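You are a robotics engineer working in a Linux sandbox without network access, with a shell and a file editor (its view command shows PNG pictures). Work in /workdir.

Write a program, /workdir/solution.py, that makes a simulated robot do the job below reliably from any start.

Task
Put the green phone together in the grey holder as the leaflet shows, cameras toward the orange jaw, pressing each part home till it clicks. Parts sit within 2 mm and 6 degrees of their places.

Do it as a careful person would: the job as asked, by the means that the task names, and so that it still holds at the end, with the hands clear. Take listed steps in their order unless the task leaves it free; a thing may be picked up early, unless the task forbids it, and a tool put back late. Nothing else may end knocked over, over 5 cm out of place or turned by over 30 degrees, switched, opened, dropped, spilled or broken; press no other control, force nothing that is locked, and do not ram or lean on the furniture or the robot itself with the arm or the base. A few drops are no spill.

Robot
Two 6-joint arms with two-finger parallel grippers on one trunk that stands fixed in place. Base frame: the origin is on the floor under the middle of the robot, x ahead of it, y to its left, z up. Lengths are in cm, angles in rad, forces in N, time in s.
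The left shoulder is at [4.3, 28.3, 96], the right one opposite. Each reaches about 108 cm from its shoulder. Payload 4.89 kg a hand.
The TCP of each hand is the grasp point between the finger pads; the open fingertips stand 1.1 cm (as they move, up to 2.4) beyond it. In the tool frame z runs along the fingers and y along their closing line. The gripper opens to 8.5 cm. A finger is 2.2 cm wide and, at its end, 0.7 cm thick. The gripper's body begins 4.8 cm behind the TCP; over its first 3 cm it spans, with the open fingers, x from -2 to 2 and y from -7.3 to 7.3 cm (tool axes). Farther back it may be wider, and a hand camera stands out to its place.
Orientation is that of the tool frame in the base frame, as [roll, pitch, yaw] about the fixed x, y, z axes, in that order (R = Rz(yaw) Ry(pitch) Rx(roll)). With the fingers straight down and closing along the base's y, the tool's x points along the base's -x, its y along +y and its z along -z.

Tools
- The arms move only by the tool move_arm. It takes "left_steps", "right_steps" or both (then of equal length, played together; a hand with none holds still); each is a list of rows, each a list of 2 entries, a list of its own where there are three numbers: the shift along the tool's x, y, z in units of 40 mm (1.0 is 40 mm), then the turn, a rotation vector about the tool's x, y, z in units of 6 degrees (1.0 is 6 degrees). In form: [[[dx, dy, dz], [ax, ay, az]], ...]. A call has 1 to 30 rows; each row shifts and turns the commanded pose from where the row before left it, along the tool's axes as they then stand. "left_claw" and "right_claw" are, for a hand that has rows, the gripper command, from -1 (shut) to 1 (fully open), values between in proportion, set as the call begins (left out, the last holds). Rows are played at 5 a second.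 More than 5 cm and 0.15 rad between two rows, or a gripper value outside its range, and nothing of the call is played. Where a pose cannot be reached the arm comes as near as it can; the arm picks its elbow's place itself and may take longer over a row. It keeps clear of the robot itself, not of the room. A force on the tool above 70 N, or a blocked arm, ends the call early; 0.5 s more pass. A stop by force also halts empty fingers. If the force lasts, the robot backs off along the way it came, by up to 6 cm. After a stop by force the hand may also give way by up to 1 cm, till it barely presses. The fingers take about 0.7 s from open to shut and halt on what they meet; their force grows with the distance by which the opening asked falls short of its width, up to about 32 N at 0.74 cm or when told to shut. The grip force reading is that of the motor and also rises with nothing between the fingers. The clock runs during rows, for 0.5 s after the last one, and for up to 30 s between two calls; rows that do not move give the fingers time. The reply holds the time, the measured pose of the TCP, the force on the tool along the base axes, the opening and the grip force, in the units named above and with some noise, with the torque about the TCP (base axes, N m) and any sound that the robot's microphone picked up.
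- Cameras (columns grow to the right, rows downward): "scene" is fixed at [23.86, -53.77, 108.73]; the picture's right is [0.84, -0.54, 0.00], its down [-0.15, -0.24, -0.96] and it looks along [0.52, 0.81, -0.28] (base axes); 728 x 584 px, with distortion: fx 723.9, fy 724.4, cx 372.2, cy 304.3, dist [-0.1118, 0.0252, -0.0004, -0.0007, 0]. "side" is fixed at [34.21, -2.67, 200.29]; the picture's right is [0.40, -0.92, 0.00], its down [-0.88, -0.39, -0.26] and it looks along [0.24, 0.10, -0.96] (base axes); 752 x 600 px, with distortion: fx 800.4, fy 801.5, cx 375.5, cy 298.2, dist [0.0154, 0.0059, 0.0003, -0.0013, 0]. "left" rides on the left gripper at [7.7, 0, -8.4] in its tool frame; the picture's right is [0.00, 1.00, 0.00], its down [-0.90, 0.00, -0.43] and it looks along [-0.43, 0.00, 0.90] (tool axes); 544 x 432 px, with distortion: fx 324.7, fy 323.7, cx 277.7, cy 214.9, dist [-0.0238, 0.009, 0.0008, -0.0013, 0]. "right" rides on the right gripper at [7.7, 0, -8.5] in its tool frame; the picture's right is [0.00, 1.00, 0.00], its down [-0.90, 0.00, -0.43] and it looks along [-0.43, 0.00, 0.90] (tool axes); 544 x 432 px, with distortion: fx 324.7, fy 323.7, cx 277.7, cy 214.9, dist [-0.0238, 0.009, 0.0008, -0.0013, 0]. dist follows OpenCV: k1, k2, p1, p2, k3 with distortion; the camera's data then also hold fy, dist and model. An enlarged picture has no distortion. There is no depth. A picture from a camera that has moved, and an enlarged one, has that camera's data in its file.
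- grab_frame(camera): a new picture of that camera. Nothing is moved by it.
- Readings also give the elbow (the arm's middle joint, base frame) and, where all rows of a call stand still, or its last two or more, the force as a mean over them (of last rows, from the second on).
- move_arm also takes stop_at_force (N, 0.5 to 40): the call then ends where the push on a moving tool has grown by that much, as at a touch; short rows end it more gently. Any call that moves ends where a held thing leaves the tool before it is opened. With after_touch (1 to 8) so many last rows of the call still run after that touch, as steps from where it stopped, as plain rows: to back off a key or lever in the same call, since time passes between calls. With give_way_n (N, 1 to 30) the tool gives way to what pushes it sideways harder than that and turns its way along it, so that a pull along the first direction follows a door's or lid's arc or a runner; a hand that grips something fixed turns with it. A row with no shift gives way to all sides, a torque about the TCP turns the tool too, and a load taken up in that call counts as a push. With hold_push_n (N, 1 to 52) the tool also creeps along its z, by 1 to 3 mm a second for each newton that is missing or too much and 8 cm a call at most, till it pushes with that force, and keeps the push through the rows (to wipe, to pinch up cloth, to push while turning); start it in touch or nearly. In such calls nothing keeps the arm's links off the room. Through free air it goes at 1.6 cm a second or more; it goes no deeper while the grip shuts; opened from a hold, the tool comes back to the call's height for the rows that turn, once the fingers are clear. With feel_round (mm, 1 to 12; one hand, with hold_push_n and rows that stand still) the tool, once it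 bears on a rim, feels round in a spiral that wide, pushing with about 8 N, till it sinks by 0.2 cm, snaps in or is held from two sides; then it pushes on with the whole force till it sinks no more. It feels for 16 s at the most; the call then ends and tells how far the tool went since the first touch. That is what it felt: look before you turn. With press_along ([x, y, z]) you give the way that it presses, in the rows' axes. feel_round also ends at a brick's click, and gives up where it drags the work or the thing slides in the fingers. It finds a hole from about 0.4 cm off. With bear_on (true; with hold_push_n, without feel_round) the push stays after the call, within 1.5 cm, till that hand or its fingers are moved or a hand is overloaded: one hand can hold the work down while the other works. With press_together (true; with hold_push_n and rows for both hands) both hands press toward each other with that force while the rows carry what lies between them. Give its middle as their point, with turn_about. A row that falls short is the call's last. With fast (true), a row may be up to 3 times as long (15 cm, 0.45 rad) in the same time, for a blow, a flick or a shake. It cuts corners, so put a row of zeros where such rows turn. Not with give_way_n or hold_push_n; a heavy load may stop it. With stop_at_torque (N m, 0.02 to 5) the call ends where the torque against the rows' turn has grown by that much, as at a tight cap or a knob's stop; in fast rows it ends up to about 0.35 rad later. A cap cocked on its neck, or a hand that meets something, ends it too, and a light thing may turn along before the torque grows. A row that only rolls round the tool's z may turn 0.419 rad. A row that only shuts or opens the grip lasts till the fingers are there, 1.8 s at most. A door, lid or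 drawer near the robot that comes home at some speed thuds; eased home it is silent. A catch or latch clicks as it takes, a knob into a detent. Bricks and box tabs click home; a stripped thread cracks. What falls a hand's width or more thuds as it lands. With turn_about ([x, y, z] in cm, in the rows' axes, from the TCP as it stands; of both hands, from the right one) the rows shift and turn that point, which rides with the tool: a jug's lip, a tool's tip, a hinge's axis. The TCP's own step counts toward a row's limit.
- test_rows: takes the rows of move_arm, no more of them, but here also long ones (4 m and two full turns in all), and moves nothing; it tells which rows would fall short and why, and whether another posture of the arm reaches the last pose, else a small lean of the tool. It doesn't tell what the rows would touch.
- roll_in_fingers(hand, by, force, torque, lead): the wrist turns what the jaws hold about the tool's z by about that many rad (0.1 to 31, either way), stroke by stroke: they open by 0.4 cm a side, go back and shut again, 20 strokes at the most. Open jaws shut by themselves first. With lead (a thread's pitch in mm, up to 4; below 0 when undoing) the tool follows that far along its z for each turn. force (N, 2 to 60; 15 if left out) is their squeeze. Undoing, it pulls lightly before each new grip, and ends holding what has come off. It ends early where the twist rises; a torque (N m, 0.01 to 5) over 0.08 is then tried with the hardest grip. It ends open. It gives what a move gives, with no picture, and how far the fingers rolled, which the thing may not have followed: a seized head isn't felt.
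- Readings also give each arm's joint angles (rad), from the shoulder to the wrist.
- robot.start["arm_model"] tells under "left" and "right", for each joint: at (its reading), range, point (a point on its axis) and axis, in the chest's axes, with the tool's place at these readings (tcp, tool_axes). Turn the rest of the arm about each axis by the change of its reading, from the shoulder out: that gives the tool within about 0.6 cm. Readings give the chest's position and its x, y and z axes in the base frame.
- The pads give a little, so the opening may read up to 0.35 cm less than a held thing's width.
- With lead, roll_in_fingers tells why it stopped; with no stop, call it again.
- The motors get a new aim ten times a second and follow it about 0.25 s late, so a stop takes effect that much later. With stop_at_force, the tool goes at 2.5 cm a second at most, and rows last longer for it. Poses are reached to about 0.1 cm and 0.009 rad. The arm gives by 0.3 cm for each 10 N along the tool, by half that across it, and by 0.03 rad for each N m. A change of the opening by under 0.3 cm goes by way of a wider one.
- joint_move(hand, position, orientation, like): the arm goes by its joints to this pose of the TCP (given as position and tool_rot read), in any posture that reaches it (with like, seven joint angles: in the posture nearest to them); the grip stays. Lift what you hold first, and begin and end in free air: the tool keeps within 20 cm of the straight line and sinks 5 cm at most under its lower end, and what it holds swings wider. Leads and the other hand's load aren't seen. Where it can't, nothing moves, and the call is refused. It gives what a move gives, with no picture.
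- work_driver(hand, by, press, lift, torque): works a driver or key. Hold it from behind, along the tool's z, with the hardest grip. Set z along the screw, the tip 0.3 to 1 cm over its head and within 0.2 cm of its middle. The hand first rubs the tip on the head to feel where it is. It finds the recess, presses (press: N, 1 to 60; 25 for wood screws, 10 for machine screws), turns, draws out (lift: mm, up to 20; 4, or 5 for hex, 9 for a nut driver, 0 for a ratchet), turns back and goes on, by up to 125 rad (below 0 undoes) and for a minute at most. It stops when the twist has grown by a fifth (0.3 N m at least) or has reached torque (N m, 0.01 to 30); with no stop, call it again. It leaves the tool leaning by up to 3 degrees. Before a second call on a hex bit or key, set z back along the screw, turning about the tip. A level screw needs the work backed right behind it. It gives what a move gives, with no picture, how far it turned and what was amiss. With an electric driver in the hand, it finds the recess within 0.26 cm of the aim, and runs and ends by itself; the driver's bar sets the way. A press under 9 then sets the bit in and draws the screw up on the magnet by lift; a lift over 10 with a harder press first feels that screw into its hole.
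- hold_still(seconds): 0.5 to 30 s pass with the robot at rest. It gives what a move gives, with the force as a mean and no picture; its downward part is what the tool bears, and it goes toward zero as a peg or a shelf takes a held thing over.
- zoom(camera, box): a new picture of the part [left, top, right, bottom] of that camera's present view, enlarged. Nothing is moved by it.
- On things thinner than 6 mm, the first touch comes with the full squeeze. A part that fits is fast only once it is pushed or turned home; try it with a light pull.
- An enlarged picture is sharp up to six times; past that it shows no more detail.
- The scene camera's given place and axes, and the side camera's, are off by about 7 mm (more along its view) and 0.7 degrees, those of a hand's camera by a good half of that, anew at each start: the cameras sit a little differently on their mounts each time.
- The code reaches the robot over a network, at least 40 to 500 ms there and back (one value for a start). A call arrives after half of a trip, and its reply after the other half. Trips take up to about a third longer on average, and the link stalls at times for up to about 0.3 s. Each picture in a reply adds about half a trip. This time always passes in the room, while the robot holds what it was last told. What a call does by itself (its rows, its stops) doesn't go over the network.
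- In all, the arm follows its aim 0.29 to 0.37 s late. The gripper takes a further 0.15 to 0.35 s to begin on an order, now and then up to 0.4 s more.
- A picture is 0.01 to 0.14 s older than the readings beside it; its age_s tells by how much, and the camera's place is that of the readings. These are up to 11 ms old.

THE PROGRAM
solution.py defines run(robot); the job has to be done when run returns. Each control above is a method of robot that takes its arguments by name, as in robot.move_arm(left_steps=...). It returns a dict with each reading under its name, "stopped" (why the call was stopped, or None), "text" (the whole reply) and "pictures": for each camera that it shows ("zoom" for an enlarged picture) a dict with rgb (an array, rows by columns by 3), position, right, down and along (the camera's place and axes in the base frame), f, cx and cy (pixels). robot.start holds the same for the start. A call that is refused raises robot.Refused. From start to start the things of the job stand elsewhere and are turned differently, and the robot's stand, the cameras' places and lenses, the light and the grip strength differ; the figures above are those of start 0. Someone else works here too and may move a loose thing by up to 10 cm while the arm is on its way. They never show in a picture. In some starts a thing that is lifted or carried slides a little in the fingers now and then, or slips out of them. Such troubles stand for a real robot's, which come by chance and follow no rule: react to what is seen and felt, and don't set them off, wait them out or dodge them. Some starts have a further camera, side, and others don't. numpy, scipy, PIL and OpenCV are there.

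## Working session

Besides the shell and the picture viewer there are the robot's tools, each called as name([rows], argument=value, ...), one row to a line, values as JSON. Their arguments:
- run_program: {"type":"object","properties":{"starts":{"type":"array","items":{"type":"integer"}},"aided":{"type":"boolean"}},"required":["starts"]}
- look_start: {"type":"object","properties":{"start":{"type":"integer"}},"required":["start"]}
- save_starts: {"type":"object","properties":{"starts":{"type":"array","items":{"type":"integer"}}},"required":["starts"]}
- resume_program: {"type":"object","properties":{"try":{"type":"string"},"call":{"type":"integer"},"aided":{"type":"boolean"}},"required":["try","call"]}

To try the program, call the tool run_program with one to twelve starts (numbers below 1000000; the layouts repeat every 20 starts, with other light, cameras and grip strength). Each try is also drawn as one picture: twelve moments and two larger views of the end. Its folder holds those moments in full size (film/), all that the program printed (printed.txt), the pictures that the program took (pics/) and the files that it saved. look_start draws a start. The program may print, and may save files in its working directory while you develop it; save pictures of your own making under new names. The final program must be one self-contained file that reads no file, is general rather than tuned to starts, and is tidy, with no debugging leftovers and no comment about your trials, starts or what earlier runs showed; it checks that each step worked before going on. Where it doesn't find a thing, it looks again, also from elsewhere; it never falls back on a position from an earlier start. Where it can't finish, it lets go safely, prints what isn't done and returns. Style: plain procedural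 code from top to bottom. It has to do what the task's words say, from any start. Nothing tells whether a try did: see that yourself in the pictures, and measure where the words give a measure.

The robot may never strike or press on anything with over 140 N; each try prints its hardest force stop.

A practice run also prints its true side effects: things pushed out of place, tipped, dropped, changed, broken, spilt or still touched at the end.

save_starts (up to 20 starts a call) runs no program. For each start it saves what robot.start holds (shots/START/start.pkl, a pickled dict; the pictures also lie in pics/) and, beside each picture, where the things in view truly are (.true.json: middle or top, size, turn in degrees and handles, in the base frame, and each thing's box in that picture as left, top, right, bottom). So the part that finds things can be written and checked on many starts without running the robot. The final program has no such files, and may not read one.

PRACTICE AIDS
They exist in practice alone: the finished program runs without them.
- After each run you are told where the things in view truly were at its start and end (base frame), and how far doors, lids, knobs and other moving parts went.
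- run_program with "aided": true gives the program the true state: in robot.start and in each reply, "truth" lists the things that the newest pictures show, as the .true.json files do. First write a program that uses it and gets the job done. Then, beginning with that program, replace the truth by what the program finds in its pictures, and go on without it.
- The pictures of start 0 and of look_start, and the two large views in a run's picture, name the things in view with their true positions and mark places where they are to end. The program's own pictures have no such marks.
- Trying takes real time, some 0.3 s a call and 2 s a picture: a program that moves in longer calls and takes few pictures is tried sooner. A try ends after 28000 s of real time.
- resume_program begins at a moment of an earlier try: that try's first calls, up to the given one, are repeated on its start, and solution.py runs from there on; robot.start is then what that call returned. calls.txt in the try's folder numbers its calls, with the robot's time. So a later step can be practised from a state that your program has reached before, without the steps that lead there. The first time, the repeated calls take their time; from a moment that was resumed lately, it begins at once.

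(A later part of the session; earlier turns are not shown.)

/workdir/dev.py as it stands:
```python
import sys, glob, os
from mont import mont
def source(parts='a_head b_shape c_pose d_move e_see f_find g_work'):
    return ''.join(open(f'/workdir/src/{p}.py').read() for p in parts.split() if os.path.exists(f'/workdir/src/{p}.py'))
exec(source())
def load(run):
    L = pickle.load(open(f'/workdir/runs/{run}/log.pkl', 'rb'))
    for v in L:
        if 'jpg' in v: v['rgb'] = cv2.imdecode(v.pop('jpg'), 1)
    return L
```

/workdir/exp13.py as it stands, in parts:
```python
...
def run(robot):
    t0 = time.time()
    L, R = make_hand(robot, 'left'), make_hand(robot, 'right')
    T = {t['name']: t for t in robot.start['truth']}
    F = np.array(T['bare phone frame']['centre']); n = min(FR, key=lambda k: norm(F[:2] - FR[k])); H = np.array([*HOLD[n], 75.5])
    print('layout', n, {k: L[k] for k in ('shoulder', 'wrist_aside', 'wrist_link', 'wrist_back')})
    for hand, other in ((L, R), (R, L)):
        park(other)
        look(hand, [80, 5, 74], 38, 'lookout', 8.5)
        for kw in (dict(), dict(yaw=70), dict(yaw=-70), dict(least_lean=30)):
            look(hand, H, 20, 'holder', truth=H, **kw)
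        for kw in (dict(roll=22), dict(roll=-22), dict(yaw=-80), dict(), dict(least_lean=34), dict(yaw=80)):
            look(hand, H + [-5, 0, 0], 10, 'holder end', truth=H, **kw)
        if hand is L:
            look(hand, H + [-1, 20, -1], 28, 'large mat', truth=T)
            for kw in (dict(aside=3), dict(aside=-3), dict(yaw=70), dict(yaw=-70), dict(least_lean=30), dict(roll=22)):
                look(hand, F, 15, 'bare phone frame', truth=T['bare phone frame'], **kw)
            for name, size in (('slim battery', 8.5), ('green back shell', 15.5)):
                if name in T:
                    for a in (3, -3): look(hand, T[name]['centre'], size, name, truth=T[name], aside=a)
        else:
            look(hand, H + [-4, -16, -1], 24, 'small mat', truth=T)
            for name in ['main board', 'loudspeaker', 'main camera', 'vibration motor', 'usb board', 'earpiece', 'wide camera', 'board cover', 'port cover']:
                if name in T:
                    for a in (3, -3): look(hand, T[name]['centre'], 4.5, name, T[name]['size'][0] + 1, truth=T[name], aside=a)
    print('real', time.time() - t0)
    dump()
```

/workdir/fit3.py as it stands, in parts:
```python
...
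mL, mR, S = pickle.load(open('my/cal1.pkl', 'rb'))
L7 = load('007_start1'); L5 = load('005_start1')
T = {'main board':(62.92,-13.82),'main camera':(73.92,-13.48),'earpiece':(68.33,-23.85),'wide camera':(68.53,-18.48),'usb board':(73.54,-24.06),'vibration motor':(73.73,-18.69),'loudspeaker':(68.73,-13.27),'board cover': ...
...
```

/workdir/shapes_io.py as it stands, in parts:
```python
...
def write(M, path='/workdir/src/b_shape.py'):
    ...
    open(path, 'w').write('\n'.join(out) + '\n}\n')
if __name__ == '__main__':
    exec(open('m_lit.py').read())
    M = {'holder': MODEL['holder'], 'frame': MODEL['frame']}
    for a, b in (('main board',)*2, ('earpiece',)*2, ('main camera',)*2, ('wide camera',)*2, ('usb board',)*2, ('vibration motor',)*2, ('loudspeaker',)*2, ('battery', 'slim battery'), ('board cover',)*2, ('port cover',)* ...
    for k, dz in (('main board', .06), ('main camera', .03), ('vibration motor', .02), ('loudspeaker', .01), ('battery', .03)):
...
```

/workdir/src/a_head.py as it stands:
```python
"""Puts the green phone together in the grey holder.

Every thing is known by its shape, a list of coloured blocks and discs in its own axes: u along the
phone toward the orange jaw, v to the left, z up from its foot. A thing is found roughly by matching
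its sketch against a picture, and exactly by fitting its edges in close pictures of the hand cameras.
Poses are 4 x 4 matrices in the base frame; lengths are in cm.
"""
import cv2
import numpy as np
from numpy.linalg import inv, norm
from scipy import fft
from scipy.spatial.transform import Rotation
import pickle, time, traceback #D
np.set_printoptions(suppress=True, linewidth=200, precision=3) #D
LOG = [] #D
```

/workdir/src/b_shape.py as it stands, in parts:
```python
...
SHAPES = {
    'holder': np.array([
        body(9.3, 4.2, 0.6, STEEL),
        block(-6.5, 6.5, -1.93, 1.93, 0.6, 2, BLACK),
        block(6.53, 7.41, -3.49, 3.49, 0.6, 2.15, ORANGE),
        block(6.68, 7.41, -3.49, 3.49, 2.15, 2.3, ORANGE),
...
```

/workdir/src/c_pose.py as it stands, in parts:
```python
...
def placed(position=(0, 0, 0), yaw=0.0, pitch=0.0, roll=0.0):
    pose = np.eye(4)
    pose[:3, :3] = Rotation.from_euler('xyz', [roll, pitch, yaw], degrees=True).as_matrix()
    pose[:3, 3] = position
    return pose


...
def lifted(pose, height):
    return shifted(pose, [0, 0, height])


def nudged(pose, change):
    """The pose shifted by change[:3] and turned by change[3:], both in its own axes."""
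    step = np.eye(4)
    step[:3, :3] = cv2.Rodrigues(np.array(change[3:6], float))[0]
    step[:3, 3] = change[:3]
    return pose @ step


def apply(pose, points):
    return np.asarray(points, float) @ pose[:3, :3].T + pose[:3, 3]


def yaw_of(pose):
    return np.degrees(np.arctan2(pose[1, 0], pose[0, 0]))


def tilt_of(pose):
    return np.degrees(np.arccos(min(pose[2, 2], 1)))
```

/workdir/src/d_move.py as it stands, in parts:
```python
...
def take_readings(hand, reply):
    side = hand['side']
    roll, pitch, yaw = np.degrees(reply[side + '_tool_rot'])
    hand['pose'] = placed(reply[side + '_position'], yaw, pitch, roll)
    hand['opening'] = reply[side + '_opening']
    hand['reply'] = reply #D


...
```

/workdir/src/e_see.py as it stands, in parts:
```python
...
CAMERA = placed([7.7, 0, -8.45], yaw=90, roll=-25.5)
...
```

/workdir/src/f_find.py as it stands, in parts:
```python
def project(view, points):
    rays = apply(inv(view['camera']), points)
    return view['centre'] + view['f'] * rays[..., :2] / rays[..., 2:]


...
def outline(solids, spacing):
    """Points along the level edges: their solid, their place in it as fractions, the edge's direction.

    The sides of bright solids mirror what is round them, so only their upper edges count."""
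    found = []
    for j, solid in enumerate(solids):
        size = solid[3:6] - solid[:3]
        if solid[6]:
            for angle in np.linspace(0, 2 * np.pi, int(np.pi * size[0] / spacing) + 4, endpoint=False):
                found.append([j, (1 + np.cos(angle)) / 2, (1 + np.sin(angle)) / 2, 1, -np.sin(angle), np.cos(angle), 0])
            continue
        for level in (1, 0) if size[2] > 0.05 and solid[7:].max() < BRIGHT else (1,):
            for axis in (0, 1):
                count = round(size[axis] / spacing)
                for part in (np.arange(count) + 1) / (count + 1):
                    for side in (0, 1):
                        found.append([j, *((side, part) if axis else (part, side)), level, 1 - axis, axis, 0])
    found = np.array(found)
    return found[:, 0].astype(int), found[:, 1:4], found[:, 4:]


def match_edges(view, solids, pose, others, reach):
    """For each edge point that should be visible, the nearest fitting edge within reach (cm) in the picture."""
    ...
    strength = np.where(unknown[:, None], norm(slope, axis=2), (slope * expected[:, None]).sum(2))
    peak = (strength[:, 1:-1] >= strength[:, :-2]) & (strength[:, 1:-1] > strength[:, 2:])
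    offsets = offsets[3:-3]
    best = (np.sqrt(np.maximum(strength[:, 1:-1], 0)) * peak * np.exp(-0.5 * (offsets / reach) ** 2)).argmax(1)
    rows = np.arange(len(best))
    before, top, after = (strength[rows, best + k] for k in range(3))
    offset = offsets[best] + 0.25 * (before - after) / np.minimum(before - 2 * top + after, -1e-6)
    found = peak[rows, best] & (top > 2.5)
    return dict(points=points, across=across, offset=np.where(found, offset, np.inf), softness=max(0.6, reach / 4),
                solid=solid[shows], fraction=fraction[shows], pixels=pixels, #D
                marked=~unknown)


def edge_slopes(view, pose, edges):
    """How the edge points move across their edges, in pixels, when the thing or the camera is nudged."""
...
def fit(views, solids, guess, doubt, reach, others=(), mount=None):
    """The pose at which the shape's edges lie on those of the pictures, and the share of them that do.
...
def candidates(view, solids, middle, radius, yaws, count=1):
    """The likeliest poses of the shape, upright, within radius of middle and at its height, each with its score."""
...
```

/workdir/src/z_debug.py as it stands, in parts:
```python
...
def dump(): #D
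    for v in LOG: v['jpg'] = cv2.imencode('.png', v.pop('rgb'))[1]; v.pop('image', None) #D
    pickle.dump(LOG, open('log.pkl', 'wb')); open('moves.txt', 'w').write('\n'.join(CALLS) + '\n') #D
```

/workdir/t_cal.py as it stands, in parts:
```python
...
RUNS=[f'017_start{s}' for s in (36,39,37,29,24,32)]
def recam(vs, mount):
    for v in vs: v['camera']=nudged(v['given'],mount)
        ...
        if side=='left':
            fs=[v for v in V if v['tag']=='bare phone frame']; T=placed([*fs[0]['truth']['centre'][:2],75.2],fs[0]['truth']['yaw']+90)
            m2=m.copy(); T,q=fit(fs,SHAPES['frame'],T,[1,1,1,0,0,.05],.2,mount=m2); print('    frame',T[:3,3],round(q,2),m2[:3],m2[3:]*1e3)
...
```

View /workdir/my/t.png

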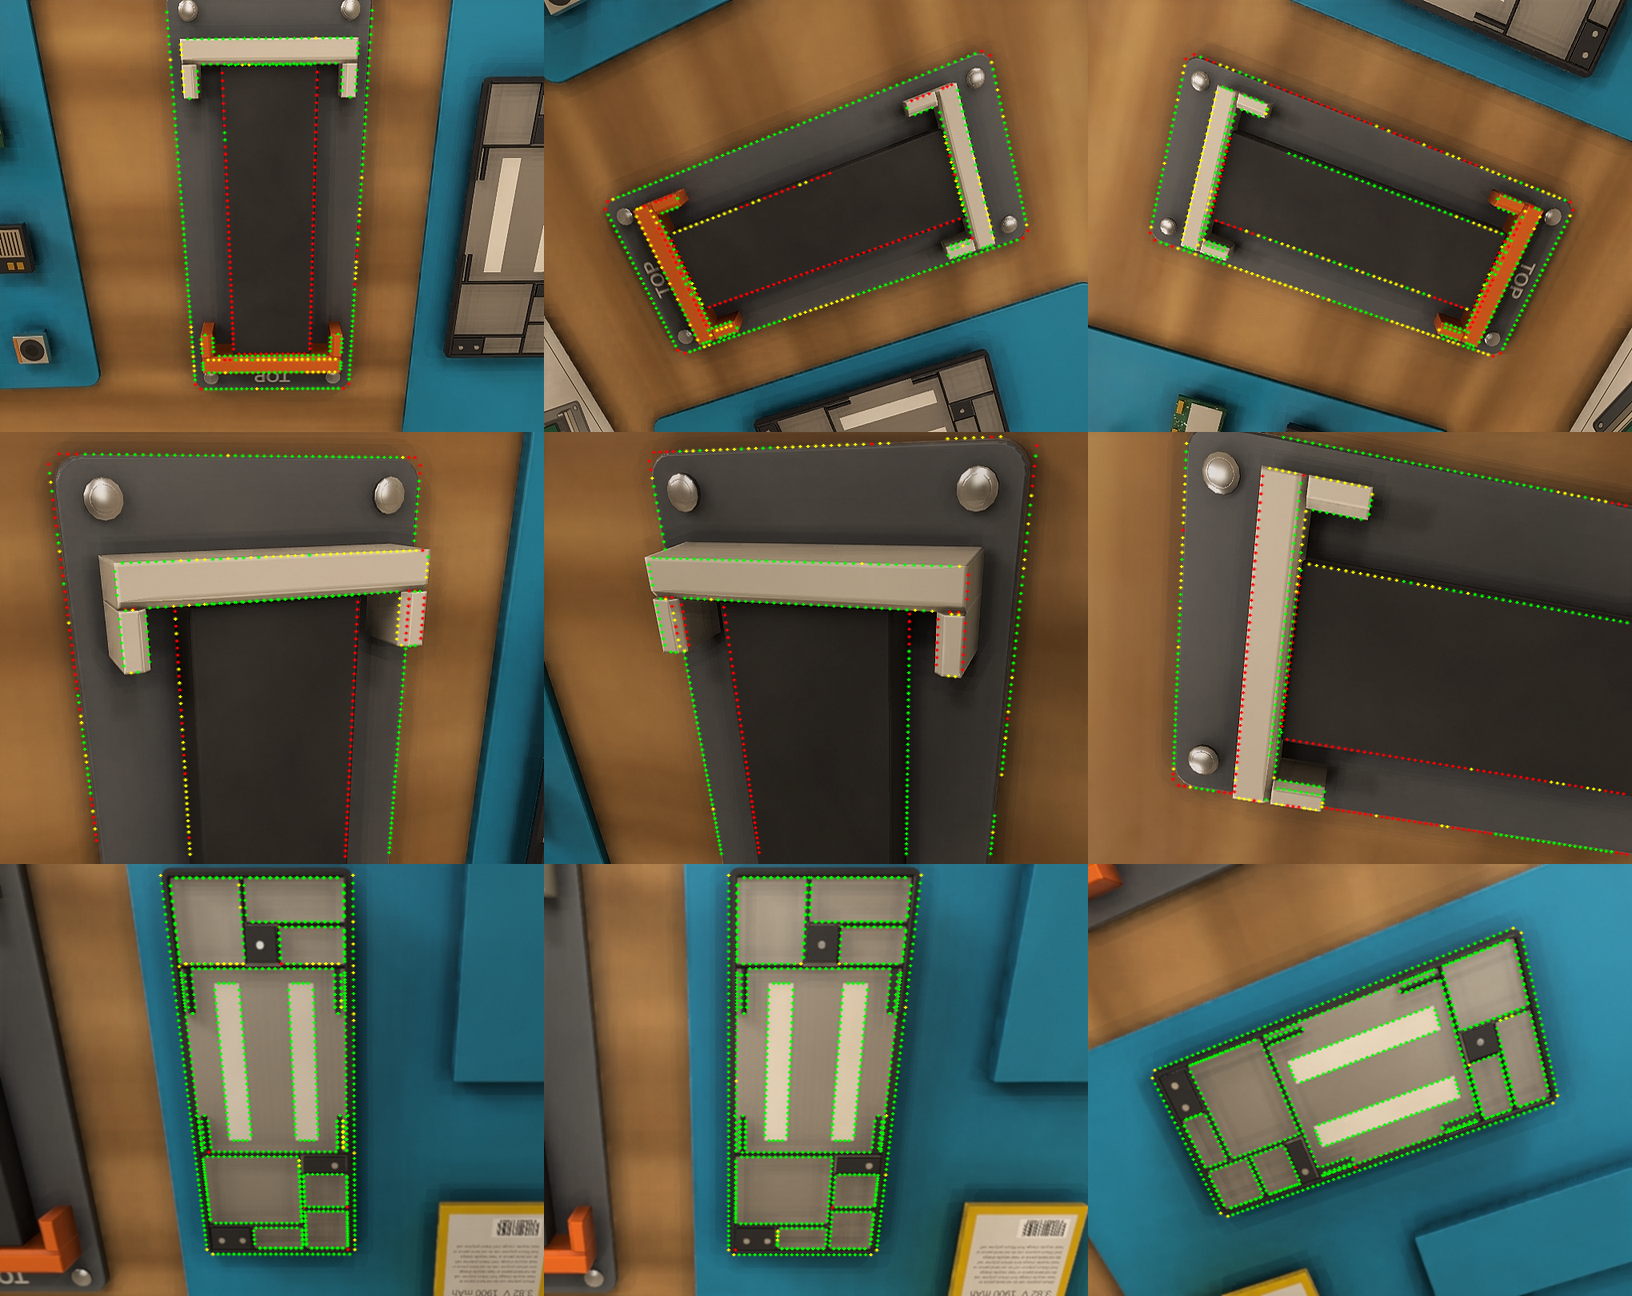

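```bash
cd /workdir; python - <<'E'
s=open('src/f_find.py').read()
s+='''

def line_up(views, solids, guess, radius, yaws, mount=None):
    """A first pose from where the sketch matches in each picture; a mount given is changed to suit it too."""
    matches = [candidates(view, solids, guess[:3, 3], radius, yaws)[0][1] for view in views]
    top = [0, 0, solids[:, 5].max()]
    pixels = [project(view, apply(match, top)) for view, match in zip(views, matches)]
    doubt = np.r_[3, 3, 1, np.repeat([0.4, 0.01], 3) * (mount is not None)]

    def misses(state):
        change = state * doubt
        point = matches[0][:3, 3] + top + change[:3]
        return np.r_[state, np.ravel([(project(dict(view, camera=nudged(view['camera'], change[3:])), point) - pixel) / 2
                                      for view, pixel in zip(views, pixels)])]

    change = least_squares(misses, np.zeros(9)).x * doubt
    if mount is not None:
        mount += change[3:]
    yaw = np.angle(sum(match[0, 0] + 1j * match[1, 0] for match in matches), deg=True)
    return placed(matches[0][:3, 3] + change[:3], yaw)
'''
open('src/f_find.py','w').write(s)
s=open('src/a_head.py').read().replace('from scipy import fft\n','from scipy import fft\nfrom scipy.optimize import least_squares\n'); open('src/a_head.py','w').write(s)
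E
cat > ba2.py <<'E'
from t_cal import *
import shapes_io, scipy.sparse as sp
ALIAS={'bare phone frame':'frame','slim battery':'battery','green back shell':'back shell','holder end':'holder'}
def old(run):
    out=[]
    for l in pickle.load(open(f'runs/{run}/log.pkl','rb')):
        if l['hand']=='scene': continue
        p,r,h=l['pic'],l['read'],l['hand']; ro,pi,ya=np.degrees(r[h+'_tool_rot']); tool=placed(r[h+'_position'],ya,pi,ro); g=tool@CAMERA
        g[:3,:3]=Rotation.from_matrix(np.c_[p['right'],p['down'],p['along']]).as_matrix()
        out.append(dict(rgb=p['rgb'],f=p['f'],centre=np.array([p['cx'],p['cy']]),given=g,camera=g,tool=tool,opening=r[h+'_opening'],side=h,tag=l['tag'],fit=l.get('fit'),name=l.get('name')))
    return out
def init():
    hands=[]
    for run in RUNS:
        L=load(run)
        for side in('left','right'):
            V=[v for v in L if v['side']==side]; G={}
            for v in V:
                if v['tag'] not in('lookout','large mat','small mat'): G.setdefault(ALIAS.get(v['tag'],v['tag']),[]).append(v)
            m=np.zeros(6); vs=G['holder']
            H=line_up(vs[:4],SHAPES['holder'],placed([*vs[0]['truth'][:2],74]),2,range(-4,5,2),m); recam(V,m)
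            H,q=fit(vs[:4],SHAPES['holder'],H,[1,1,1,0,0,.05],.3,mount=m); recam(V,m)
            H,q=fit(vs,SHAPES['holder'],H,[1,1,1,0,0,.05],.15,mount=m); recam(V,m)
            things=[dict(name='holder',views=vs,pose=H)]
            for k,vs in G.items():
                if k=='holder': continue
                t=vs[0]['truth']; T=placed([*t['centre'][:2],t['foot_top_z'][0]],t['yaw']+90); tl=.1*(k=='back shell')
                T=line_up(vs,SHAPES[k],T,1,t['yaw']+90+np.arange(-6,7,2))
                T,q=fit(vs,SHAPES[k],T,[1,1,1,tl,tl,.1],.12+3*tl); things.append(dict(name=k,views=vs,pose=T))
                print(run,side,k,T[:3,3],round(yaw_of(T)-t['yaw']-90,1),round(tilt_of(T),1),t['tilt'],round(q,2))
            hands.append(dict(run=run,side=side,mount=m,things=things))
    A=old('005_start1')+old('007_start1')
    POS={'main board':(62.936,-13.817),'earpiece':(68.334,-23.842),'main camera':(73.946,-13.468),'wide camera':(68.548,-18.455),'usb board':(73.538,-24.046),'vibration motor':(73.741,-18.671),'loudspeaker':(68.772,-13.256),'battery':(75.446,20.455),'board cover':(62.622,-21.832),'port cover':(57.564,-18.031),'back shell':(62.484,20.413),'frame':(68.08,12.03),'holder':(70,-.015)}
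    for side,m in(('left',[0.0242,-0.18643,-0.05736,-0.00479,0.00302,-0.00067]),('right',[-0.22361,-0.29902,0.13201,0.00366,-0.00182,0.00494])):
        V=[v for v in A if v['side']==side and v['tag']!='fingers']; m=np.array(m); recam(V,m); G={}; things=[]
        for v in V: G.setdefault(ALIAS.get(v['tag'],v['tag']),[]).append(v)
        for k,vs in G.items():
            T=placed([*POS[k],{'holder':74,'back shell':74.6}.get(k,75.2)],-2.2 if POS[k][1]<-5 else .2)
            T,q=fit(vs,SHAPES[k],T,[1,1,1,0,0,.1],.1); things.append(dict(name=k,views=vs,pose=T)); print('old',side,k,T[:3,3],round(q,2))
        hands.append(dict(run='old',side=side,mount=m,things=things))
    return hands
def freedom(name,S):
    """columns: linear map from free numbers to the solids' 6 numbers"""
    cols=[]
    def col(*terms):
        c=np.zeros((len(S),6))
        for j,k,w in terms: c[j,k]=w
        cols.append(c.ravel())
    if name=='holder':
        for j in(0,1): col((j,0,-1),(j,3,1)); col((j,1,-1),(j,4,1))
        col((0,5,1),*[(j,2,1) for j in(1,2,4,6,8,10,12)]); col((1,5,1))
        col((2,3,1),(3,3,1),(8,0,-1),(9,0,-1)); col((2,0,1),(8,3,-1),*[(j,3,1) for j in(4,5,6,7)],*[(j,0,-1) for j in(10,11,12,13)]); col((3,0,1),(9,3,-1))
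        col(*[(j,4,1) for j in(2,3,4,5,8,9,10,11)],*[(j,1,-1) for j in(2,3,6,7,8,9,12,13)])
        col((4,1,1),(10,1,1),(6,4,-1),(12,4,-1)); col((5,1,1),(11,1,1),(7,4,-1),(13,4,-1))
        col(*[(j,0,1) for j in(4,5,6,7)],*[(j,3,-1) for j in(10,11,12,13)])
        col(*[(j,5,1) for j in range(2,14,2)],*[(j,2,1) for j in range(3,14,2)]); col(*[(j,5,1) for j in range(3,14,2)])
        return np.array(cols).T
    col((0,0,-1),(0,3,1)); col((0,1,-1),(0,4,1))
    flat=[j for j in range(1,len(S)) if S[j,5]-S[j,2]<.05]; tall=[j for j in range(1,len(S)) if j not in flat]
    if name=='frame': col((0,5,1),*[(j,2,1) for j in tall],*[(j,k,1) for j in flat for k in(2,5)])
    else:
        col((0,5,1),*[(j,2,1) for j in tall])
        if flat: col(*[(j,k,1) for j in flat for k in(2,5)])
    for j in range(1,len(S)):
        if S[j,6]: col((j,0,1),(j,3,1)); col((j,1,1),(j,4,1)); col((j,0,-1),(j,1,-1),(j,3,1),(j,4,1))
        else:
            for k in(0,1,3,4): col((j,k,1))
            if j in tall: col((j,5,1))
    return np.array(cols).T
def order(name,S):
    flat=[j for j in range(1,len(S)) if S[j,5]-S[j,2]<.05]
    if name in('holder','frame'): return
    for j in flat:
        under=[S[i,5] for i in range(j) if (S[i,:2]<S[j,3:5]).all() and (S[i,3:5]>S[j,:2]).all()]
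        S[j,5]=max(S[j,5],max(under)+.002); S[j,2]=S[j,5]-.002
def joint(hands,reaches,frozen=()):
    FR={k:freedom(k,S) for k,S in SHAPES.items()}; n=0; at={}; sig=[]
    def new(key,s):
        nonlocal n; at[key]=np.arange(n,n+len(s)); n+=len(s); sig.extend(s)
    for k in SHAPES: new(k,[1e-5 if k in frozen else .05]*FR[k].shape[1])
    for i,h in enumerate(hands):
        new((i,),[1]*3+[.02]*3); new((i,'z'),[.02]); h.setdefault('z',0.)
        for j,t in enumerate(h['things']):
            free=t['name']=='back shell' and t['pose'][2,3]<74.45 or t.get('free')
            if not free:
                t['pose']=placed([*t['pose'][:2,3],t.get('foot',{'holder':74,'back shell':74.6}.get(t['name'],75.2))+h['z']],yaw_of(t['pose']))
            new((i,j),[1,1,1,.1,.1,.1] if free else [1,1,1e-6,1e-7,1e-7,.1])
            for k,v in enumerate(t['views']): new((i,j,k),[.013]*3); v.setdefault('off',np.zeros(3))
    sig=np.array(sig)
    for reach in reaches:
        blocks=[]; x0=np.zeros(n); stats={}
        for i,h in enumerate(hands):
            x0[at[i,'z']]=h['z']
            for j,t in enumerate(h['things']):
                S=SHAPES[t['name']]
                for k,v in enumerate(t['views']):
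                    x0[at[i,j,k]]=v['off']; v['camera']=nudged(v['given'],h['mount']+np.r_[v['off'],0,0,0])
                    e=v['edges']=match_edges(v,S,t['pose'],t.get('others',[]),reach*v['f']**-1*norm(v['camera'][:3,3]-t['pose'][:3,3]))
                    if e is None: continue
                    ok=np.isfinite(e['offset']); a,b=edge_slopes(v,t['pose'],e); D=np.zeros((len(a),len(S),6)); r=np.arange(len(a))
                    D[r,e['solid'],:3]=a[:,:3]*(1-e['fraction']); D[r,e['solid'],3:]=a[:,:3]*e['fraction']
                    J=np.c_[D.reshape(len(a),-1)@FR[t['name']],b,a[:,2],a,b[:,:3]]; idx=np.r_[at[t['name']],at[i,],at[i,'z'],at[i,j],at[i,j,k]]
                    blocks.append((idx,J[ok]*sig[idx],e['offset'][ok],e['softness'])); stats.setdefault(t['name'],[]).append(abs(e['offset']))
        d=np.zeros(n)
        for _ in range(6):
            A=np.eye(n); g=-x0/sig
            for idx,J,o,k in blocks:
                w=.25/(k*k+(J@d[idx]-o)**2); A[np.ix_(idx,idx)]+=J.T@(J*w[:,None]); g[idx]+=J.T@(w*o)
            d=np.linalg.solve(A,g)
        d*=sig
        for k,S in SHAPES.items(): S[:,:6]+=(FR[k]@d[at[k]]).reshape(-1,6); order(k,S)
        for i,h in enumerate(hands):
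            h['mount']+=d[at[i,]]; dz=d[at[i,'z']][0]; h['z']+=dz
            for j,t in enumerate(h['things']):
                t['pose']=lifted(nudged(t['pose'],d[at[i,j]]),dz)
                for k,v in enumerate(t['views']): v['off']+=d[at[i,j,k]]
        print(reach,{k[:6]:(round(float(np.median(np.concatenate(s))),2),round(float(np.mean(np.concatenate(s)<1.2)),2)) for k,s in stats.items()},flush=True)
    print('z',np.array([h['z'] for h in hands]),'off',np.std([v['off'] for h in hands for t in h['things'] for v in t['views']],0))
if __name__=='__main__':
    hands=init()
    joint(hands,(5,4,3,3,2,2))
    shapes_io.write(SHAPES); pickle.dump(hands,open('my/hands.pkl','wb'))
E
cp src/b_shape.py my/b_shape0.py; time python ba2.py > my/ba2.txt; grep -c . my/ba2.txt; grep "017_start36\|shell\|old" my/ba2.txt | head -50; tail -8 my/ba2.txt
```

```text
94
017_start36 left frame [89.663  5.14  75.181] -0.1 0.0 0 0.87
017_start36 left battery [97.606 12.995 75.221] -0.1 0.0 0 0.85
017_start36 left back shell [84.683 13.922 74.44 ] -0.1 0.4 0 0.8
017_start36 right main board [ 80.906 -16.809  75.204] -0.0 0.0 0 0.85
017_start36 right loudspeaker [ 86.69  -15.803  75.19 ] -0.1 0.0 0 0.95
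017_start36 right main camera [ 91.912 -15.64   75.125] -0.1 0.0 0 0.99
017_start36 right vibration motor [ 92.086 -20.816  75.166] -0.1 0.0 0 0.65
017_start36 right usb board [ 92.24  -26.208  75.216] -0.2 0.0 0 0.58
017_start36 right earpiece [ 87.064 -26.398  75.22 ] -0.1 0.0 0 1.0
017_start36 right wide camera [ 86.878 -21.032  75.206] -0.1 0.0 0 1.0
017_start36 right board cover [ 81.223 -24.818  75.171] -0.0 0.0 0 0.79
017_start36 right port cover [ 75.878 -21.409  75.282] -0.1 0.0 0 0.79
017_start39 left back shell [72.281 18.552 74.25 ] 0.1 2.9 3 0.74
017_start37 left back shell [70.434 20.232 74.171] -0.2 1.3 4 0.76
017_start29 left back shell [69.525 35.616 74.464] -0.2 0.4 0 0.8
017_start24 left back shell [57.08  10.88  74.235] 0.2 2.8 4 0.8
017_start32 left back shell [59.483 25.804 73.957] 0.2 0.3 0 0.51
old left frame [68.081 12.028 75.194] 0.91
old left holder [70.006 -0.009 73.961] 0.32
old left battery [75.445 20.455 75.214] 0.97
old left back shell [62.478 20.415 74.525] 0.47
old right frame [68.079 12.026 75.216] 0.87
old right holder [69.987 -0.024 74.001] 0.57
old right main board [ 62.938 -13.816  75.217] 0.64
old right loudspeaker [ 68.772 -13.257  75.216] 0.94
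old right main camera [ 73.948 -13.467  75.173] 0.77
old right vibration motor [ 73.742 -18.671  75.216] 0.63
old right usb board [ 73.537 -24.046  75.228] 0.41
old right earpiece [ 68.334 -23.842  75.248] 0.77
old right wide camera [ 68.548 -18.455  75.229] 0.83
old right board cover [ 62.615 -21.833  75.225] 0.82
old right port cover [ 57.553 -18.032  75.223] 0.52
5 {'holder': (0.99, 0.58), 'frame': (0.42, 0.91), 'batter': (0.6, 0.79), 'back s': (0.66, 0.71), 'main b': (1.33, 0.46), 'loudsp': (1.52, 0.38), 'main c': (1.11, 0.54), 'vibrat': (1.53, 0.38), 'usb bo': (1.51, 0.39), 'earpie': (1.03, 0.54), 'wide c': (1.3, 0.47), 'board ': (1.44, 0.42), 'port c': (1.32, 0.47)}
4 {'holder': (0.33, 0.87), 'frame': (0.14, 0.96), 'batter': (0.18, 0.97), 'back s': (0.34, 0.91), 'main b': (0.21, 0.94), 'loudsp': (0.12, 0.94), 'main c': (0.22, 0.98), 'vibrat': (0.18, 0.96), 'usb bo': (0.35, 0.81), 'earpie': (0.13, 0.93), 'wide c': (0.13, 0.98), 'board ': (0.23, 0.93), 'port c': (0.24, 0.94)}
3 {'holder': (0.31, 0.88), 'frame': (0.14, 0.96), 'batter': (0.16, 0.97), 'back s': (0.32, 0.91), 'main b': (0.2, 0.94), 'loudsp': (0.11, 0.94), 'main c': (0.22, 0.98), 'vibrat': (0.13, 0.97), 'usb bo': (0.28, 0.86), 'earpie': (0.11, 0.97), 'wide c': (0.12, 0.98), 'board ': (0.21, 0.94), 'port c': (0.21, 0.95)}
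3 {'holder': (0.3, 0.88), 'frame': (0.15, 0.95), 'batter': (0.15, 0.97), 'back s': (0.29, 0.92), 'main b': (0.19, 0.94), 'loudsp': (0.1, 0.94), 'main c': (0.21, 0.98), 'vibrat': (0.12, 0.97), 'usb bo': (0.24, 0.87), 'earpie': (0.11, 0.97), 'wide c': (0.11, 0.98), 'board ': (0.19, 0.94), 'port c': (0.19, 0.95)}
2 {'holder': (0.3, 0.89), 'frame': (0.15, 0.95), 'batter': (0.15, 0.97), 'back s': (0.29, 0.91), 'main b': (0.19, 0.94), 'loudsp': (0.1, 0.94), 'main c': (0.21, 0.98), 'vibrat': (0.12, 0.97), 'usb bo': (0.23, 0.88), 'earpie': (0.1, 0.97), 'wide c': (0.11, 0.98), 'board ': (0.18, 0.94), 'port c': (0.19, 0.95)}
2 {'holder': (0.28, 0.89), 'frame': (0.14, 0.95), 'batter': (0.14, 0.97), 'back s': (0.26, 0.91), 'main b': (0.17, 0.94), 'loudsp': (0.09, 0.94), 'main c': (0.2, 0.98), 'vibrat': (0.12, 0.97), 'usb bo': (0.21, 0.88), 'earpie': (0.1, 0.97), 'wide c': (0.11, 0.98), 'board ': (0.17, 0.93), 'port c': (0.18, 0.95)}
old right port cover [ 57.553 -18.032  75.223] 0.52
5 {'holder': (0.99, 0.58), 'frame': (0.42, 0.91), 'batter': (0.6, 0.79), 'back s': (0.66, 0.71), 'main b': (1.33, 0.46), 'loudsp': (1.52, 0.38), 'main c': (1.11, 0.54), 'vibrat': (1.53, 0.38), 'usb bo': (1.51, 0.39), 'earpie': (1.03, 0.54), 'wide c': (1.3, 0.47), 'board ': (1.44, 0.42), 'port c': (1.32, 0.47)}
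4 {'holder': (0.33, 0.87), 'frame': (0.14, 0.96), 'batter': (0.18, 0.97), 'back s': (0.34, 0.91), 'main b': (0.21, 0.94), 'loudsp': (0.12, 0.94), 'main c': (0.22, 0.98), 'vibrat': (0.18, 0.96), 'usb bo': (0.35, 0.81), 'earpie': (0.13, 0.93), 'wide c': (0.13, 0.98), 'board ': (0.23, 0.93), 'port c': (0.24, 0.94)}
3 {'holder': (0.31, 0.88), 'frame': (0.14, 0.96), 'batter': (0.16, 0.97), 'back s': (0.32, 0.91), 'main b': (0.2, 0.94), 'loudsp': (0.11, 0.94), 'main c': (0.22, 0.98), 'vibrat': (0.13, 0.97), 'usb bo': (0.28, 0.86), 'earpie': (0.11, 0.97), 'wide c': (0.12, 0.98), 'board ': (0.21, 0.94), 'port c': (0.21, 0.95)}
3 {'holder': (0.3, 0.88), 'frame': (0.15, 0.95), 'batter': (0.15, 0.97), 'back s': (0.29, 0.92), 'main b': (0.19, 0.94), 'loudsp': (0.1, 0.94), 'main c': (0.21, 0.98), 'vibrat': (0.12, 0.97), 'usb bo': (0.24, 0.87), 'earpie': (0.11, 0.97), 'wide c': (0.11, 0.98), 'board ': (0.19, 0.94), 'port c': (0.19, 0.95)}
2 {'holder': (0.3, 0.89), 'frame': (0.15, 0.95), 'batter': (0.15, 0.97), 'back s': (0.29, 0.91), 'main b': (0.19, 0.94), 'loudsp': (0.1, 0.94), 'main c': (0.21, 0.98), 'vibrat': (0.12, 0.97), 'usb bo': (0.23, 0.88), 'earpie': (0.1, 0.97), 'wide c': (0.11, 0.98), 'board ': (0.18, 0.94), 'port c': (0.19, 0.95)}
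2 {'holder': (0.28, 0.89), 'frame': (0.14, 0.95), 'batter': (0.14, 0.97), 'back s': (0.26, 0.91), 'main b': (0.17, 0.94), 'loudsp': (0.09, 0.94), 'main c': (0.2, 0.98), 'vibrat': (0.12, 0.97), 'usb bo': (0.21, 0.88), 'earpie': (0.1, 0.97), 'wide c': (0.11, 0.98), 'board ': (0.17, 0.93), 'port c': (0.18, 0.95)}
z [ 0.017  0.022  0.01   0.015 -0.005 -0.014 -0.002 -0.013 -0.002 -0.006  0.002  0.007  0.012  0.018] off [0.012 0.011 0.009]
real	3m2.815s
user	4m5.103s
sys	0m19.756s
```

```bash
cd /workdir; sed -n 40,200p src/b_shape.py | awk '{printf "%s ", $0} /\]\),/{print ""}' | sed 's/  */ /g'; cat > t_cal2.py <<'E'
from t_cal import *
hands=pickle.load(open('my/hands.pkl','rb'))
for h in hands[:12]:
    out=[]
    for t in h['things']:
        vs=t['views']; n=t['name']
        if n in('holder','frame'):
            for sub in ((range(10),(0,1,2,3,4,5),(1,2,3,4,5,7)) if n=='holder' else (range(6),(0,2,3,4,5))):
                w=[vs[i] for i in sub]; m=h['mount'].copy(); recam(w,m)
                T,q=fit(w,SHAPES[n],t['pose'],[1,1,1,0,0,.05],.05,mount=m)
                P=apply(inv(CAMERA),[0,0,3]); e=apply(CAMERA@nudged(np.eye(4),m),P)-apply(CAMERA@nudged(np.eye(4),h['mount']),P)
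                print(h['run'],h['side'],n,len(w),T[:3,3],round(q,2),'err at grip',e)
        else:
            recam(vs,h['mount']); T,q=fit(vs,SHAPES[n],t['pose'],[1,1,1,.1,.1,.1],.05); d=inv(t['pose'])@T
            T1,q1=fit(vs[:1],SHAPES[n],t['pose'],[1,1,1,.1,.1,.1],.05); d1=inv(t['pose'])@T1
            out.append('%s %s %.1f q%.2f | %s %.1f'%(n[:7],d[:3,3].round(2),tilt_of(d),q,d1[:3,3].round(2),tilt_of(d1)))
    print('   '+'\n   '.join(out))
E
python t_cal2.py | cut -c1-150 | head -90
```

```text
SHAPES = { 'holder': np.array([ body(9.299, 4.202, 0.514, STEEL), block(-6.551, 6.551, -1.978, 1.978, 0.514, 1.976, BLACK), block(6.539, 7.446, -3.511, 3.511, 0.514, 2.087, ORANGE), block(6.679, 7.446, -3.511, 3.511, 2.087, 2.26, ORANGE), block(5.309, 6.539, 2.936, 3.511, 0.514, 2.087, ORANGE), block(5.309, 6.539, 3.108, 3.511, 2.087, 2.26, ORANGE), block(5.309, 6.539, -3.511, -2.936, 0.514, 2.087, ORANGE), block(5.309, 6.539, -3.511, -3.108, 2.087, 2.26, ORANGE), block(-7.446, -6.539, -3.511, 3.511, 0.514, 2.087, WHITE), block(-7.446, -6.679, -3.511, 3.511, 2.087, 2.26, WHITE), block(-6.539, -5.309, 2.936, 3.511, 0.514, 2.087, WHITE), block(-6.539, -5.309, 3.108, 3.511, 2.087, 2.26, WHITE), block(-6.539, -5.309, -3.511, -2.936, 0.514, 2.087, WHITE), block(-6.539, -5.309, -3.511, -3.108, 2.087, 2.26, WHITE)]), 
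 'frame': np.array([ body(6.486, 2.898, 0.329, BLACK), patch(-6.217, 6.245, -2.635, 2.626, 0.33, FLOOR), patch(-3.294, 1.915, 0.795, 1.602, 0.334, WHITE), patch(-3.294, 1.914, -1.606, -0.8, 0.334, WHITE), patch(6.229, 6.499, -2.617, 2.613, 0.362, BLACK), block(-6.35, -6.218, -2.639, 2.635, 0.329, 0.514, BLACK), block(1.01, 6.285, 2.629, 2.752, 0.329, 0.524, BLACK), block(1.014, 6.265, -2.753, -2.636, 0.329, 0.538, BLACK), block(-6.234, -2.387, 2.624, 2.752, 0.329, 0.513, BLACK), block(-6.226, -2.379, -2.757, -2.634, 0.329, 0.529, BLACK), block(2.344, 2.489, -2.649, 2.579, 0.329, 0.445, BLACK), block(-3.859, -3.717, -2.621, 2.594, 0.329, 0.437, BLACK), block(2.499, 6.234, 0.878, 1.018, 0.329, 0.455, BLACK), block(4.498, 4.636, 0.884, 2.586, 0.329, 0.461, BLACK), block(5.178, 5.321, -2.632, 0.985, 0.329, 0.454, BLACK), block(-5.042, -4.898, -0.43, 2.582, 0.329, 0.435, BLACK), block(-6.222, -3.855, -0.541, -0.402, 0.329, 0.454, BLACK), block(1.014, 2.346, 2.293, 2.493, 0.329, 0.443, BLACK), block(1.013, 2.357, -2.493, -2.296, 0.329, 0.418, BLACK), block(-3.75, -2.383, 2.294, 2.493, 0.329, 0.469, BLACK), block(-3.74, -2.381, -2.492, -2.297, 0.329, 0.426, BLACK), block(2.521, 3.162, 1.046, 2.603, 0.329, 0.459, BLACK), block(5.3, 6.23, -2.616, -1.002, 0.329, 0.457, BLACK), block(-4.94, -3.86, -0.487, 0.6, 0.329, 0.445, BLACK)]), 
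 'main board': np.array([ body(1.308, 1.719, 0.189, BOARD_GREEN), block(-0.513, 1.157, -0.298, 1.57, 0.189, 0.309, SILVER), block(0.106, 1.11, -1.519, -0.501, 0.189, 0.311, BLACK), block(-0.697, -0.135, -1.321, -0.601, 0.189, 0.301, BLACK), block(-1.194, -0.916, 0.724, 1.518, 0.189, 0.308, GOLD), block(-1.194, -0.916, -1.098, -0.304, 0.189, 0.308, GOLD)]), 
 'earpiece': np.array([ body(0.423, 0.901, 0.388, BLACK), patch(-0.313, 0.306, -0.404, 0.784, 0.429, GREY), patch(0.068, 0.287, -0.827, -0.511, 0.43, GOLD), patch(-0.294, -0.076, -0.827, -0.511, 0.43, GOLD)]), 
 'main camera': np.array([ body(0.766, 0.763, 0.498, SILVER), disc(-0.001, 0.079, 0.613, 0.537, BLACK), patch(-0.674, 0.674, -0.766, -0.589, 0.528, ORANGE)]), 
 'wide camera': np.array([ body(0.628, 0.768, 0.412, BLACK), disc(-0.002, 0.079, 0.469, 0.484, LENS_BLUE), disc(-0.001, 0.079, 0.254, 0.494, INK), patch(-0.537, 0.529, -0.763, -0.594, 0.464, ORANGE)]), 
 'usb board': np.array([ body(0.552, 1.48, 0.145, BOARD_BLUE), block(0.154, 0.455, 0.484, 1.382, 0.145, 0.305, GOLD), block(-0.448, -0.025, 0.788, 1.373, 0.145, 0.33, BLACK), block(-0.5, 0.195, -1.42, -0.556, 0.145, 0.228, SILVER)]), 
 'vibration motor': np.array([ body(0.473, 0.976, 0.361, SILVER), patch(-0.441, 0.394, -0.942, -0.482, 0.401, ORANGE), disc(-0.271, -0.102, 0.058, 0.4, BLACK), disc(-0.271, 0.7, 0.058, 0.399, BLACK), disc(0.25, -0.102, 0.058, 0.4, BLACK), disc(0.251, 0.7, 0.058, 0.399, BLACK)]), 
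 'loudspeaker': np.array([ body(1.137, 1.005, 0.416, BLACK), patch(-0.95, 0.34, -0.811, 0.807, 0.472, BEIGE), patch(0.594, 0.944, 0.354, 0.647, 0.482, GOLD), patch(0.593, 0.943, -0.098, 0.196, 0.485, GOLD), patch(-0.848, 0.244, -0.671, -0.603, 0.484, BLACK), patch(-0.849, 0.244, -0.491, -0.422, 0.485, BLACK), patch(-0.849, 0.245, -0.311, -0.242, 0.484, BLACK), patch(-0.849, 0.244, -0.13, -0.061, 0.484, BLACK), patch(-0.849, 0.244, 0.05, 0.119, 0.483, BLACK), patch(-0.849, 0.244, 0.231, 0.3, 0.484, BLACK), patch(-0.849, 0.244, 0.411, 0.48, 0.484, BLACK), patch(-0.849, 0.244, 0.592, 0.661, 0.484, BLACK)]), 
 'battery': np.array([ body(2.998, 2.254, 0.423, YELLOW), patch(-2.654, 2.132, -1.901, 1.905, 0.453, WHITE), patch(2.354, 2.914, -2.154, 2.156, 0.451, BLACK), patch(2.411, 2.844, -0.703, -0.298, 0.462, GOLD), patch(2.409, 2.843, -1.303, -0.898, 0.465, GOLD), patch(2.409, 2.843, -1.903, -1.498, 0.465, GOLD)]), 
 'board cover': np.array([ body(1.305, 1.723, 0.166, SILVER), patch(-1.168, 1.156, 0.824, 1.574, 0.203, BLACK)]), 
 'port cover': np.array([ body(0.547, 1.48, 0.187, SILVER), patch(-0.409, 0.401, 0.583, 1.331, 0.219, BLACK)]), 
 'back shell': np.array([ body(6.498, 2.897, 0.662, SHELL_GREEN), patch(2.907, 6.22, 0.952, 2.652, 0.703, INK)]), 
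} 017_start36 left holder 10 [90.033 -5.015 74.027] 0.58 err at grip [-0.     0.004 -0.006]
017_start36 left holder 6 [90.019 -5.019 74.043] 0.82 err at grip [ 0.004 -0.008 -0.018]
017_start36 left holder 6 [90.022 -5.018 74.042] 0.82 err at grip [ 0.004 -0.005 -0.019]
017_start36 left frame 6 [89.641  5.139 75.22 ] 0.85 err at grip [-0.006 -0.006 -0.009]
017_start36 left frame 5 [89.645  5.141 75.211] 0.85 err at grip [-0.006 -0.     0.007]
   battery [-0.    0.    0.01] 0.2 q0.85 | [-0.01  0.04  0.01] 0.2
   back sh [-0.  0.  0.] 0.0 q0.83 | [0.01 0.01 0.  ] 0.4
017_start36 right holder 10 [90.029 -5.004 74.039] 0.87 err at grip [-0.006 -0.006 -0.002]
017_start36 right holder 6 [90.04  -5.008 74.072] 0.88 err at grip [-0.016 -0.01  -0.026]
017_start36 right holder 6 [90.04  -5.006 74.069] 0.87 err at grip [-0.019 -0.012 -0.028]
   main bo [-0. -0. -0.] 0.1 q0.97 | [ 0.01  0.01 -0.02] 0.3
   loudspe [ 0.   -0.   -0.01] 0.0 q1.00 | [-0.01  0.01 -0.03] 0.1
   main ca [ 0.02 -0.   -0.04] 0.4 q1.00 | [ 0.03 -0.02 -0.06] 0.6
   vibrati [-0.    0.    0.01] 0.3 q0.95 | [ 0.01 -0.03 -0.05] 0.3
   usb boa [ 0.    0.   -0.01] 0.6 q0.91 | [ 0.01 -0.01 -0.05] 0.1
   earpiec [-0. -0.  0.] 0.1 q1.00 | [ 0.02 -0.01 -0.  ] 0.2
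   wide ca [-0. -0.  0.] 0.1 q1.00 | [-0.   -0.    0.01] 0.3
   board c [-0.    0.    0.01] 0.3 q0.89 | [-0.01  0.01 -0.03] 0.0
   port co [-0.01  0.    0.03] 0.9 q0.88 | [-0.02  0.01  0.02] 0.5
017_start39 left holder 10 [84.99   9.981 74.011] 0.77 err at grip [ 0.005 -0.004 -0.001]
017_start39 left holder 6 [84.984  9.979 74.025] 0.88 err at grip [ 0.023 -0.003 -0.021]
017_start39 left holder 6 [84.982  9.977 74.031] 0.85 err at grip [ 0.017 -0.009 -0.017]
017_start39 left frame 6 [85.539 21.751 75.224] 0.94 err at grip [-0.007  0.006 -0.017]
017_start39 left frame 5 [85.538 21.752 75.226] 0.94 err at grip [-0.007  0.006 -0.018]
   battery [-0.   -0.    0.01] 0.2 q0.96 | [0.   0.   0.03] 0.3
   back sh [0. 0. 0.] 0.0 q0.76 | [ 0.01 -0.   -0.  ] 0.4
017_start39 right holder 10 [85.009  9.984 74.024] 0.81 err at grip [-0.002  0.003 -0.012]
017_start39 right holder 6 [85.011  9.987 74.024] 0.84 err at grip [-0.004 -0.007 -0.008]
017_start39 right holder 6 [85.014  9.986 74.022] 0.84 err at grip [-0.004  0.004 -0.005]
   main bo [-0.    0.    0.01] 0.1 q0.94 | [0.   0.   0.01] 0.0
   loudspe [-0.   -0.    0.01] 0.1 q0.92 | [0.   0.02 0.02] 0.2
   main ca [ 0. -0. -0.] 0.2 q1.00 | [ 0.02 -0.01 -0.02] 0.5
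   vibrati [ 0.01 -0.   -0.02] 0.4 q0.93 | [ 0.01  0.01 -0.  ] 0.5
   usb boa [-0.  0. -0.] 0.3 q0.90 | [ 0.01  0.01 -0.03] 0.1
   earpiec [-0.01  0.    0.01] 0.2 q0.87 | [-0.01  0.01  0.03] 0.3
   wide ca [-0.01  0.    0.02] 0.0 q0.98 | [-0.01 -0.01  0.02] 0.1
   board c [-0. -0. -0.] 0.2 q0.80 | [ 0.01 -0.02 -0.01] 0.3
   port co [-0.01  0.    0.02] 0.5 q0.85 | [-0.   -0.01 -0.01] 0.2
017_start37 left holder 10 [84.968  5.027 73.983] 0.89 err at grip [-0.007 -0.002  0.021]
017_start37 left holder 6 [84.953  5.03  73.976] 0.89 err at grip [ 0.007 -0.002  0.013]
017_start37 left holder 6 [84.957  5.028 73.974] 0.89 err at grip [ 0.009 -0.005  0.029]
017_start37 left frame 6 [85.442 16.814 75.208] 0.9 err at grip [ 0.017 -0.012 -0.016]
017_start37 left frame 5 [85.444 16.812 75.205] 0.9 err at grip [ 0.02  -0.007 -0.014]
   battery [ 0.    0.   -0.01] 0.2 q1.00 | [-0.   -0.   -0.03] 0.1
   back sh [-0.  0. -0.] 0.0 q0.81 | [-0.   -0.01  0.  ] 0.3
017_start37 right holder 10 [84.973  5.02  73.976] 0.85 err at grip [0.002 0.002 0.007]
017_start37 right holder 6 [84.951  5.032 73.963] 0.86 err at grip [0.013 0.014 0.007]
017_start37 right holder 6 [84.95   5.032 73.964] 0.86 err at grip [0.013 0.016 0.01 ]
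   main bo [ 0.    0.   -0.01] 0.1 q0.92 | [ 0.   -0.   -0.02] 0.2
   loudspe [ 0.  0. -0.] 0.1 q0.92 | [-0.01  0.01 -0.02] 0.1
   main ca [ 0.01 -0.   -0.02] 0.4 q1.00 | [ 0.02 -0.01 -0.03] 0.7
   vibrati [-0.01  0.    0.04] 0.3 q0.89 | [ 0.01 -0.01 -0.01] 0.3
   usb boa [-0.  0.  0.] 0.4 q0.90 | [-0.   -0.   -0.01] 0.3
   earpiec [-0.    0.    0.01] 0.1 q0.88 | [ 0.   -0.02 -0.01] 0.0
   wide ca [-0.    0.    0.01] 0.1 q0.99 | [ 0.01 -0.01  0.01] 0.1
   board c [-0.   -0.    0.01] 0.1 q0.79 | [ 0.01 -0.01 -0.01] 0.3
   port co [-0.01  0.    0.02] 0.3 q0.85 | [ 0.01 -0.02 -0.02] 0.5
017_start29 left holder 10 [75.002 14.961 73.999] 0.71 err at grip [-0.003  0.001 -0.003]
017_start29 left holder 6 [74.988 14.958 74.012] 0.71 err at grip [ 0.02   0.005 -0.022]
017_start29 left holder 6 [74.987 14.955 74.014] 0.71 err at grip [ 0.018 -0.    -0.021]
017_start29 left frame 6 [75.666 27.622 75.196] 0.91 err at grip [0.008 0.003 0.   ]
017_start29 left frame 5 [75.666 27.622 75.195] 0.91 err at grip [ 0.01   0.003 -0.001]
   battery [-0.   -0.    0.01] 0.1 q0.85 | [-0.  0.  0.] 0.3
   back sh [-0.02  0.   -0.  ] 0.5 q0.80 | [-0.01  0.01  0.01] 0.6
017_start29 right holder 10 [75.006 14.966 73.979] 0.77 err at grip [ 0.003 -0.002  0.004]
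017_start29 right holder 6 [74.996 14.968 74.004] 0.82 err at grip [ 0.004 -0.008 -0.033]
017_start29 right holder 6 [75.005 14.969 74.001] 0.83 err at grip [-0.006 -0.004 -0.015]
   main bo [-0.   -0.    0.01] 0.1 q0.84 | [0.01 0.02 0.02] 0.2
   loudspe [-0.    0.    0.01] 0.0 q1.00 | [-0.01  0.02  0.02] 0.2
   main ca [-0.    0.    0.02] 0.1 q0.99 | [ 0.01 -0.02 -0.01] 0.4
   vibrati [ 0.01  0.   -0.01] 0.2 q0.94 | [ 0.    0.   -0.01] 0.2
   usb boa [ 0.  0. -0.] 0.4 q0.80 | [ 0.01 -0.   -0.02] 0.4
   earpiec [-0.  0.  0.] 0.4 q0.99 | [-0.  0. -0.] 0.5
   wide ca [ 0.    0.   -0.01] 0.2 q0.99 | [-0.01  0.02 -0.01] 0.1
   board c [-0.02 -0.01  0.04] 0.5 q0.98 | [ 0.   -0.01  0.  ] 0.1
   port co [ 0.01  0.   -0.02] 0.1 q1.00 | [-0.01  0.01  0.03] 0.6
017_start24 left holder 10 [69.98  -4.993 74.005] 0.75 err at grip [-0.004  0.003 -0.006]
017_start24 left holder 6 [69.958 -4.995 74.015] 0.82 err at grip [ 0.026 -0.003 -0.015]
017_start24 left holder 6 [69.959 -4.997 74.017] 0.82 err at grip [ 0.022 -0.004 -0.022]
017_start24 left frame 6 [70.464  6.803 75.183] 0.89 err at grip [ 0.013 -0.008  0.014]
017_start24 left frame 5 [70.463  6.803 75.183] 0.89 err at grip [ 0.014 -0.009  0.014]
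   battery [ 0.   -0.   -0.01] 0.2 q0.93 | [ 0.01  0.02 -0.  ] 0.2
   back sh [ 0.  0. -0.] 0.0 q0.83 | [-0.02  0.01  0.  ] 0.4
017_start24 right holder 10 [69.982 -5.014 73.991] 0.72 err at grip [-0.002 -0.017  0.007]
017_start24 right holder 6 [69.959 -5.017 74.017] 0.72 err at grip [ 0.04  -0.02  -0.036]
017_start24 right holder 6 [69.956 -5.018 74.024] 0.73 err at grip [ 0.033 -0.02  -0.039]
   main bo [-0. -0. -0.] 0.0 q0.87 | [-0.01  0.01  0.01] 0.3
   loudspe [-0.  0. -0.] 0.2 q0.17 | [-0.01 -0.    0.01] 0.3
   main ca [-0.   -0.    0.02] 0.1 q0.99 | [ 0.01 -0.    0.03] 0.3
   vibrati [-0. -0.  0.] 0.3 q0.98 | [-0.01  0.    0.03] 0.2
```

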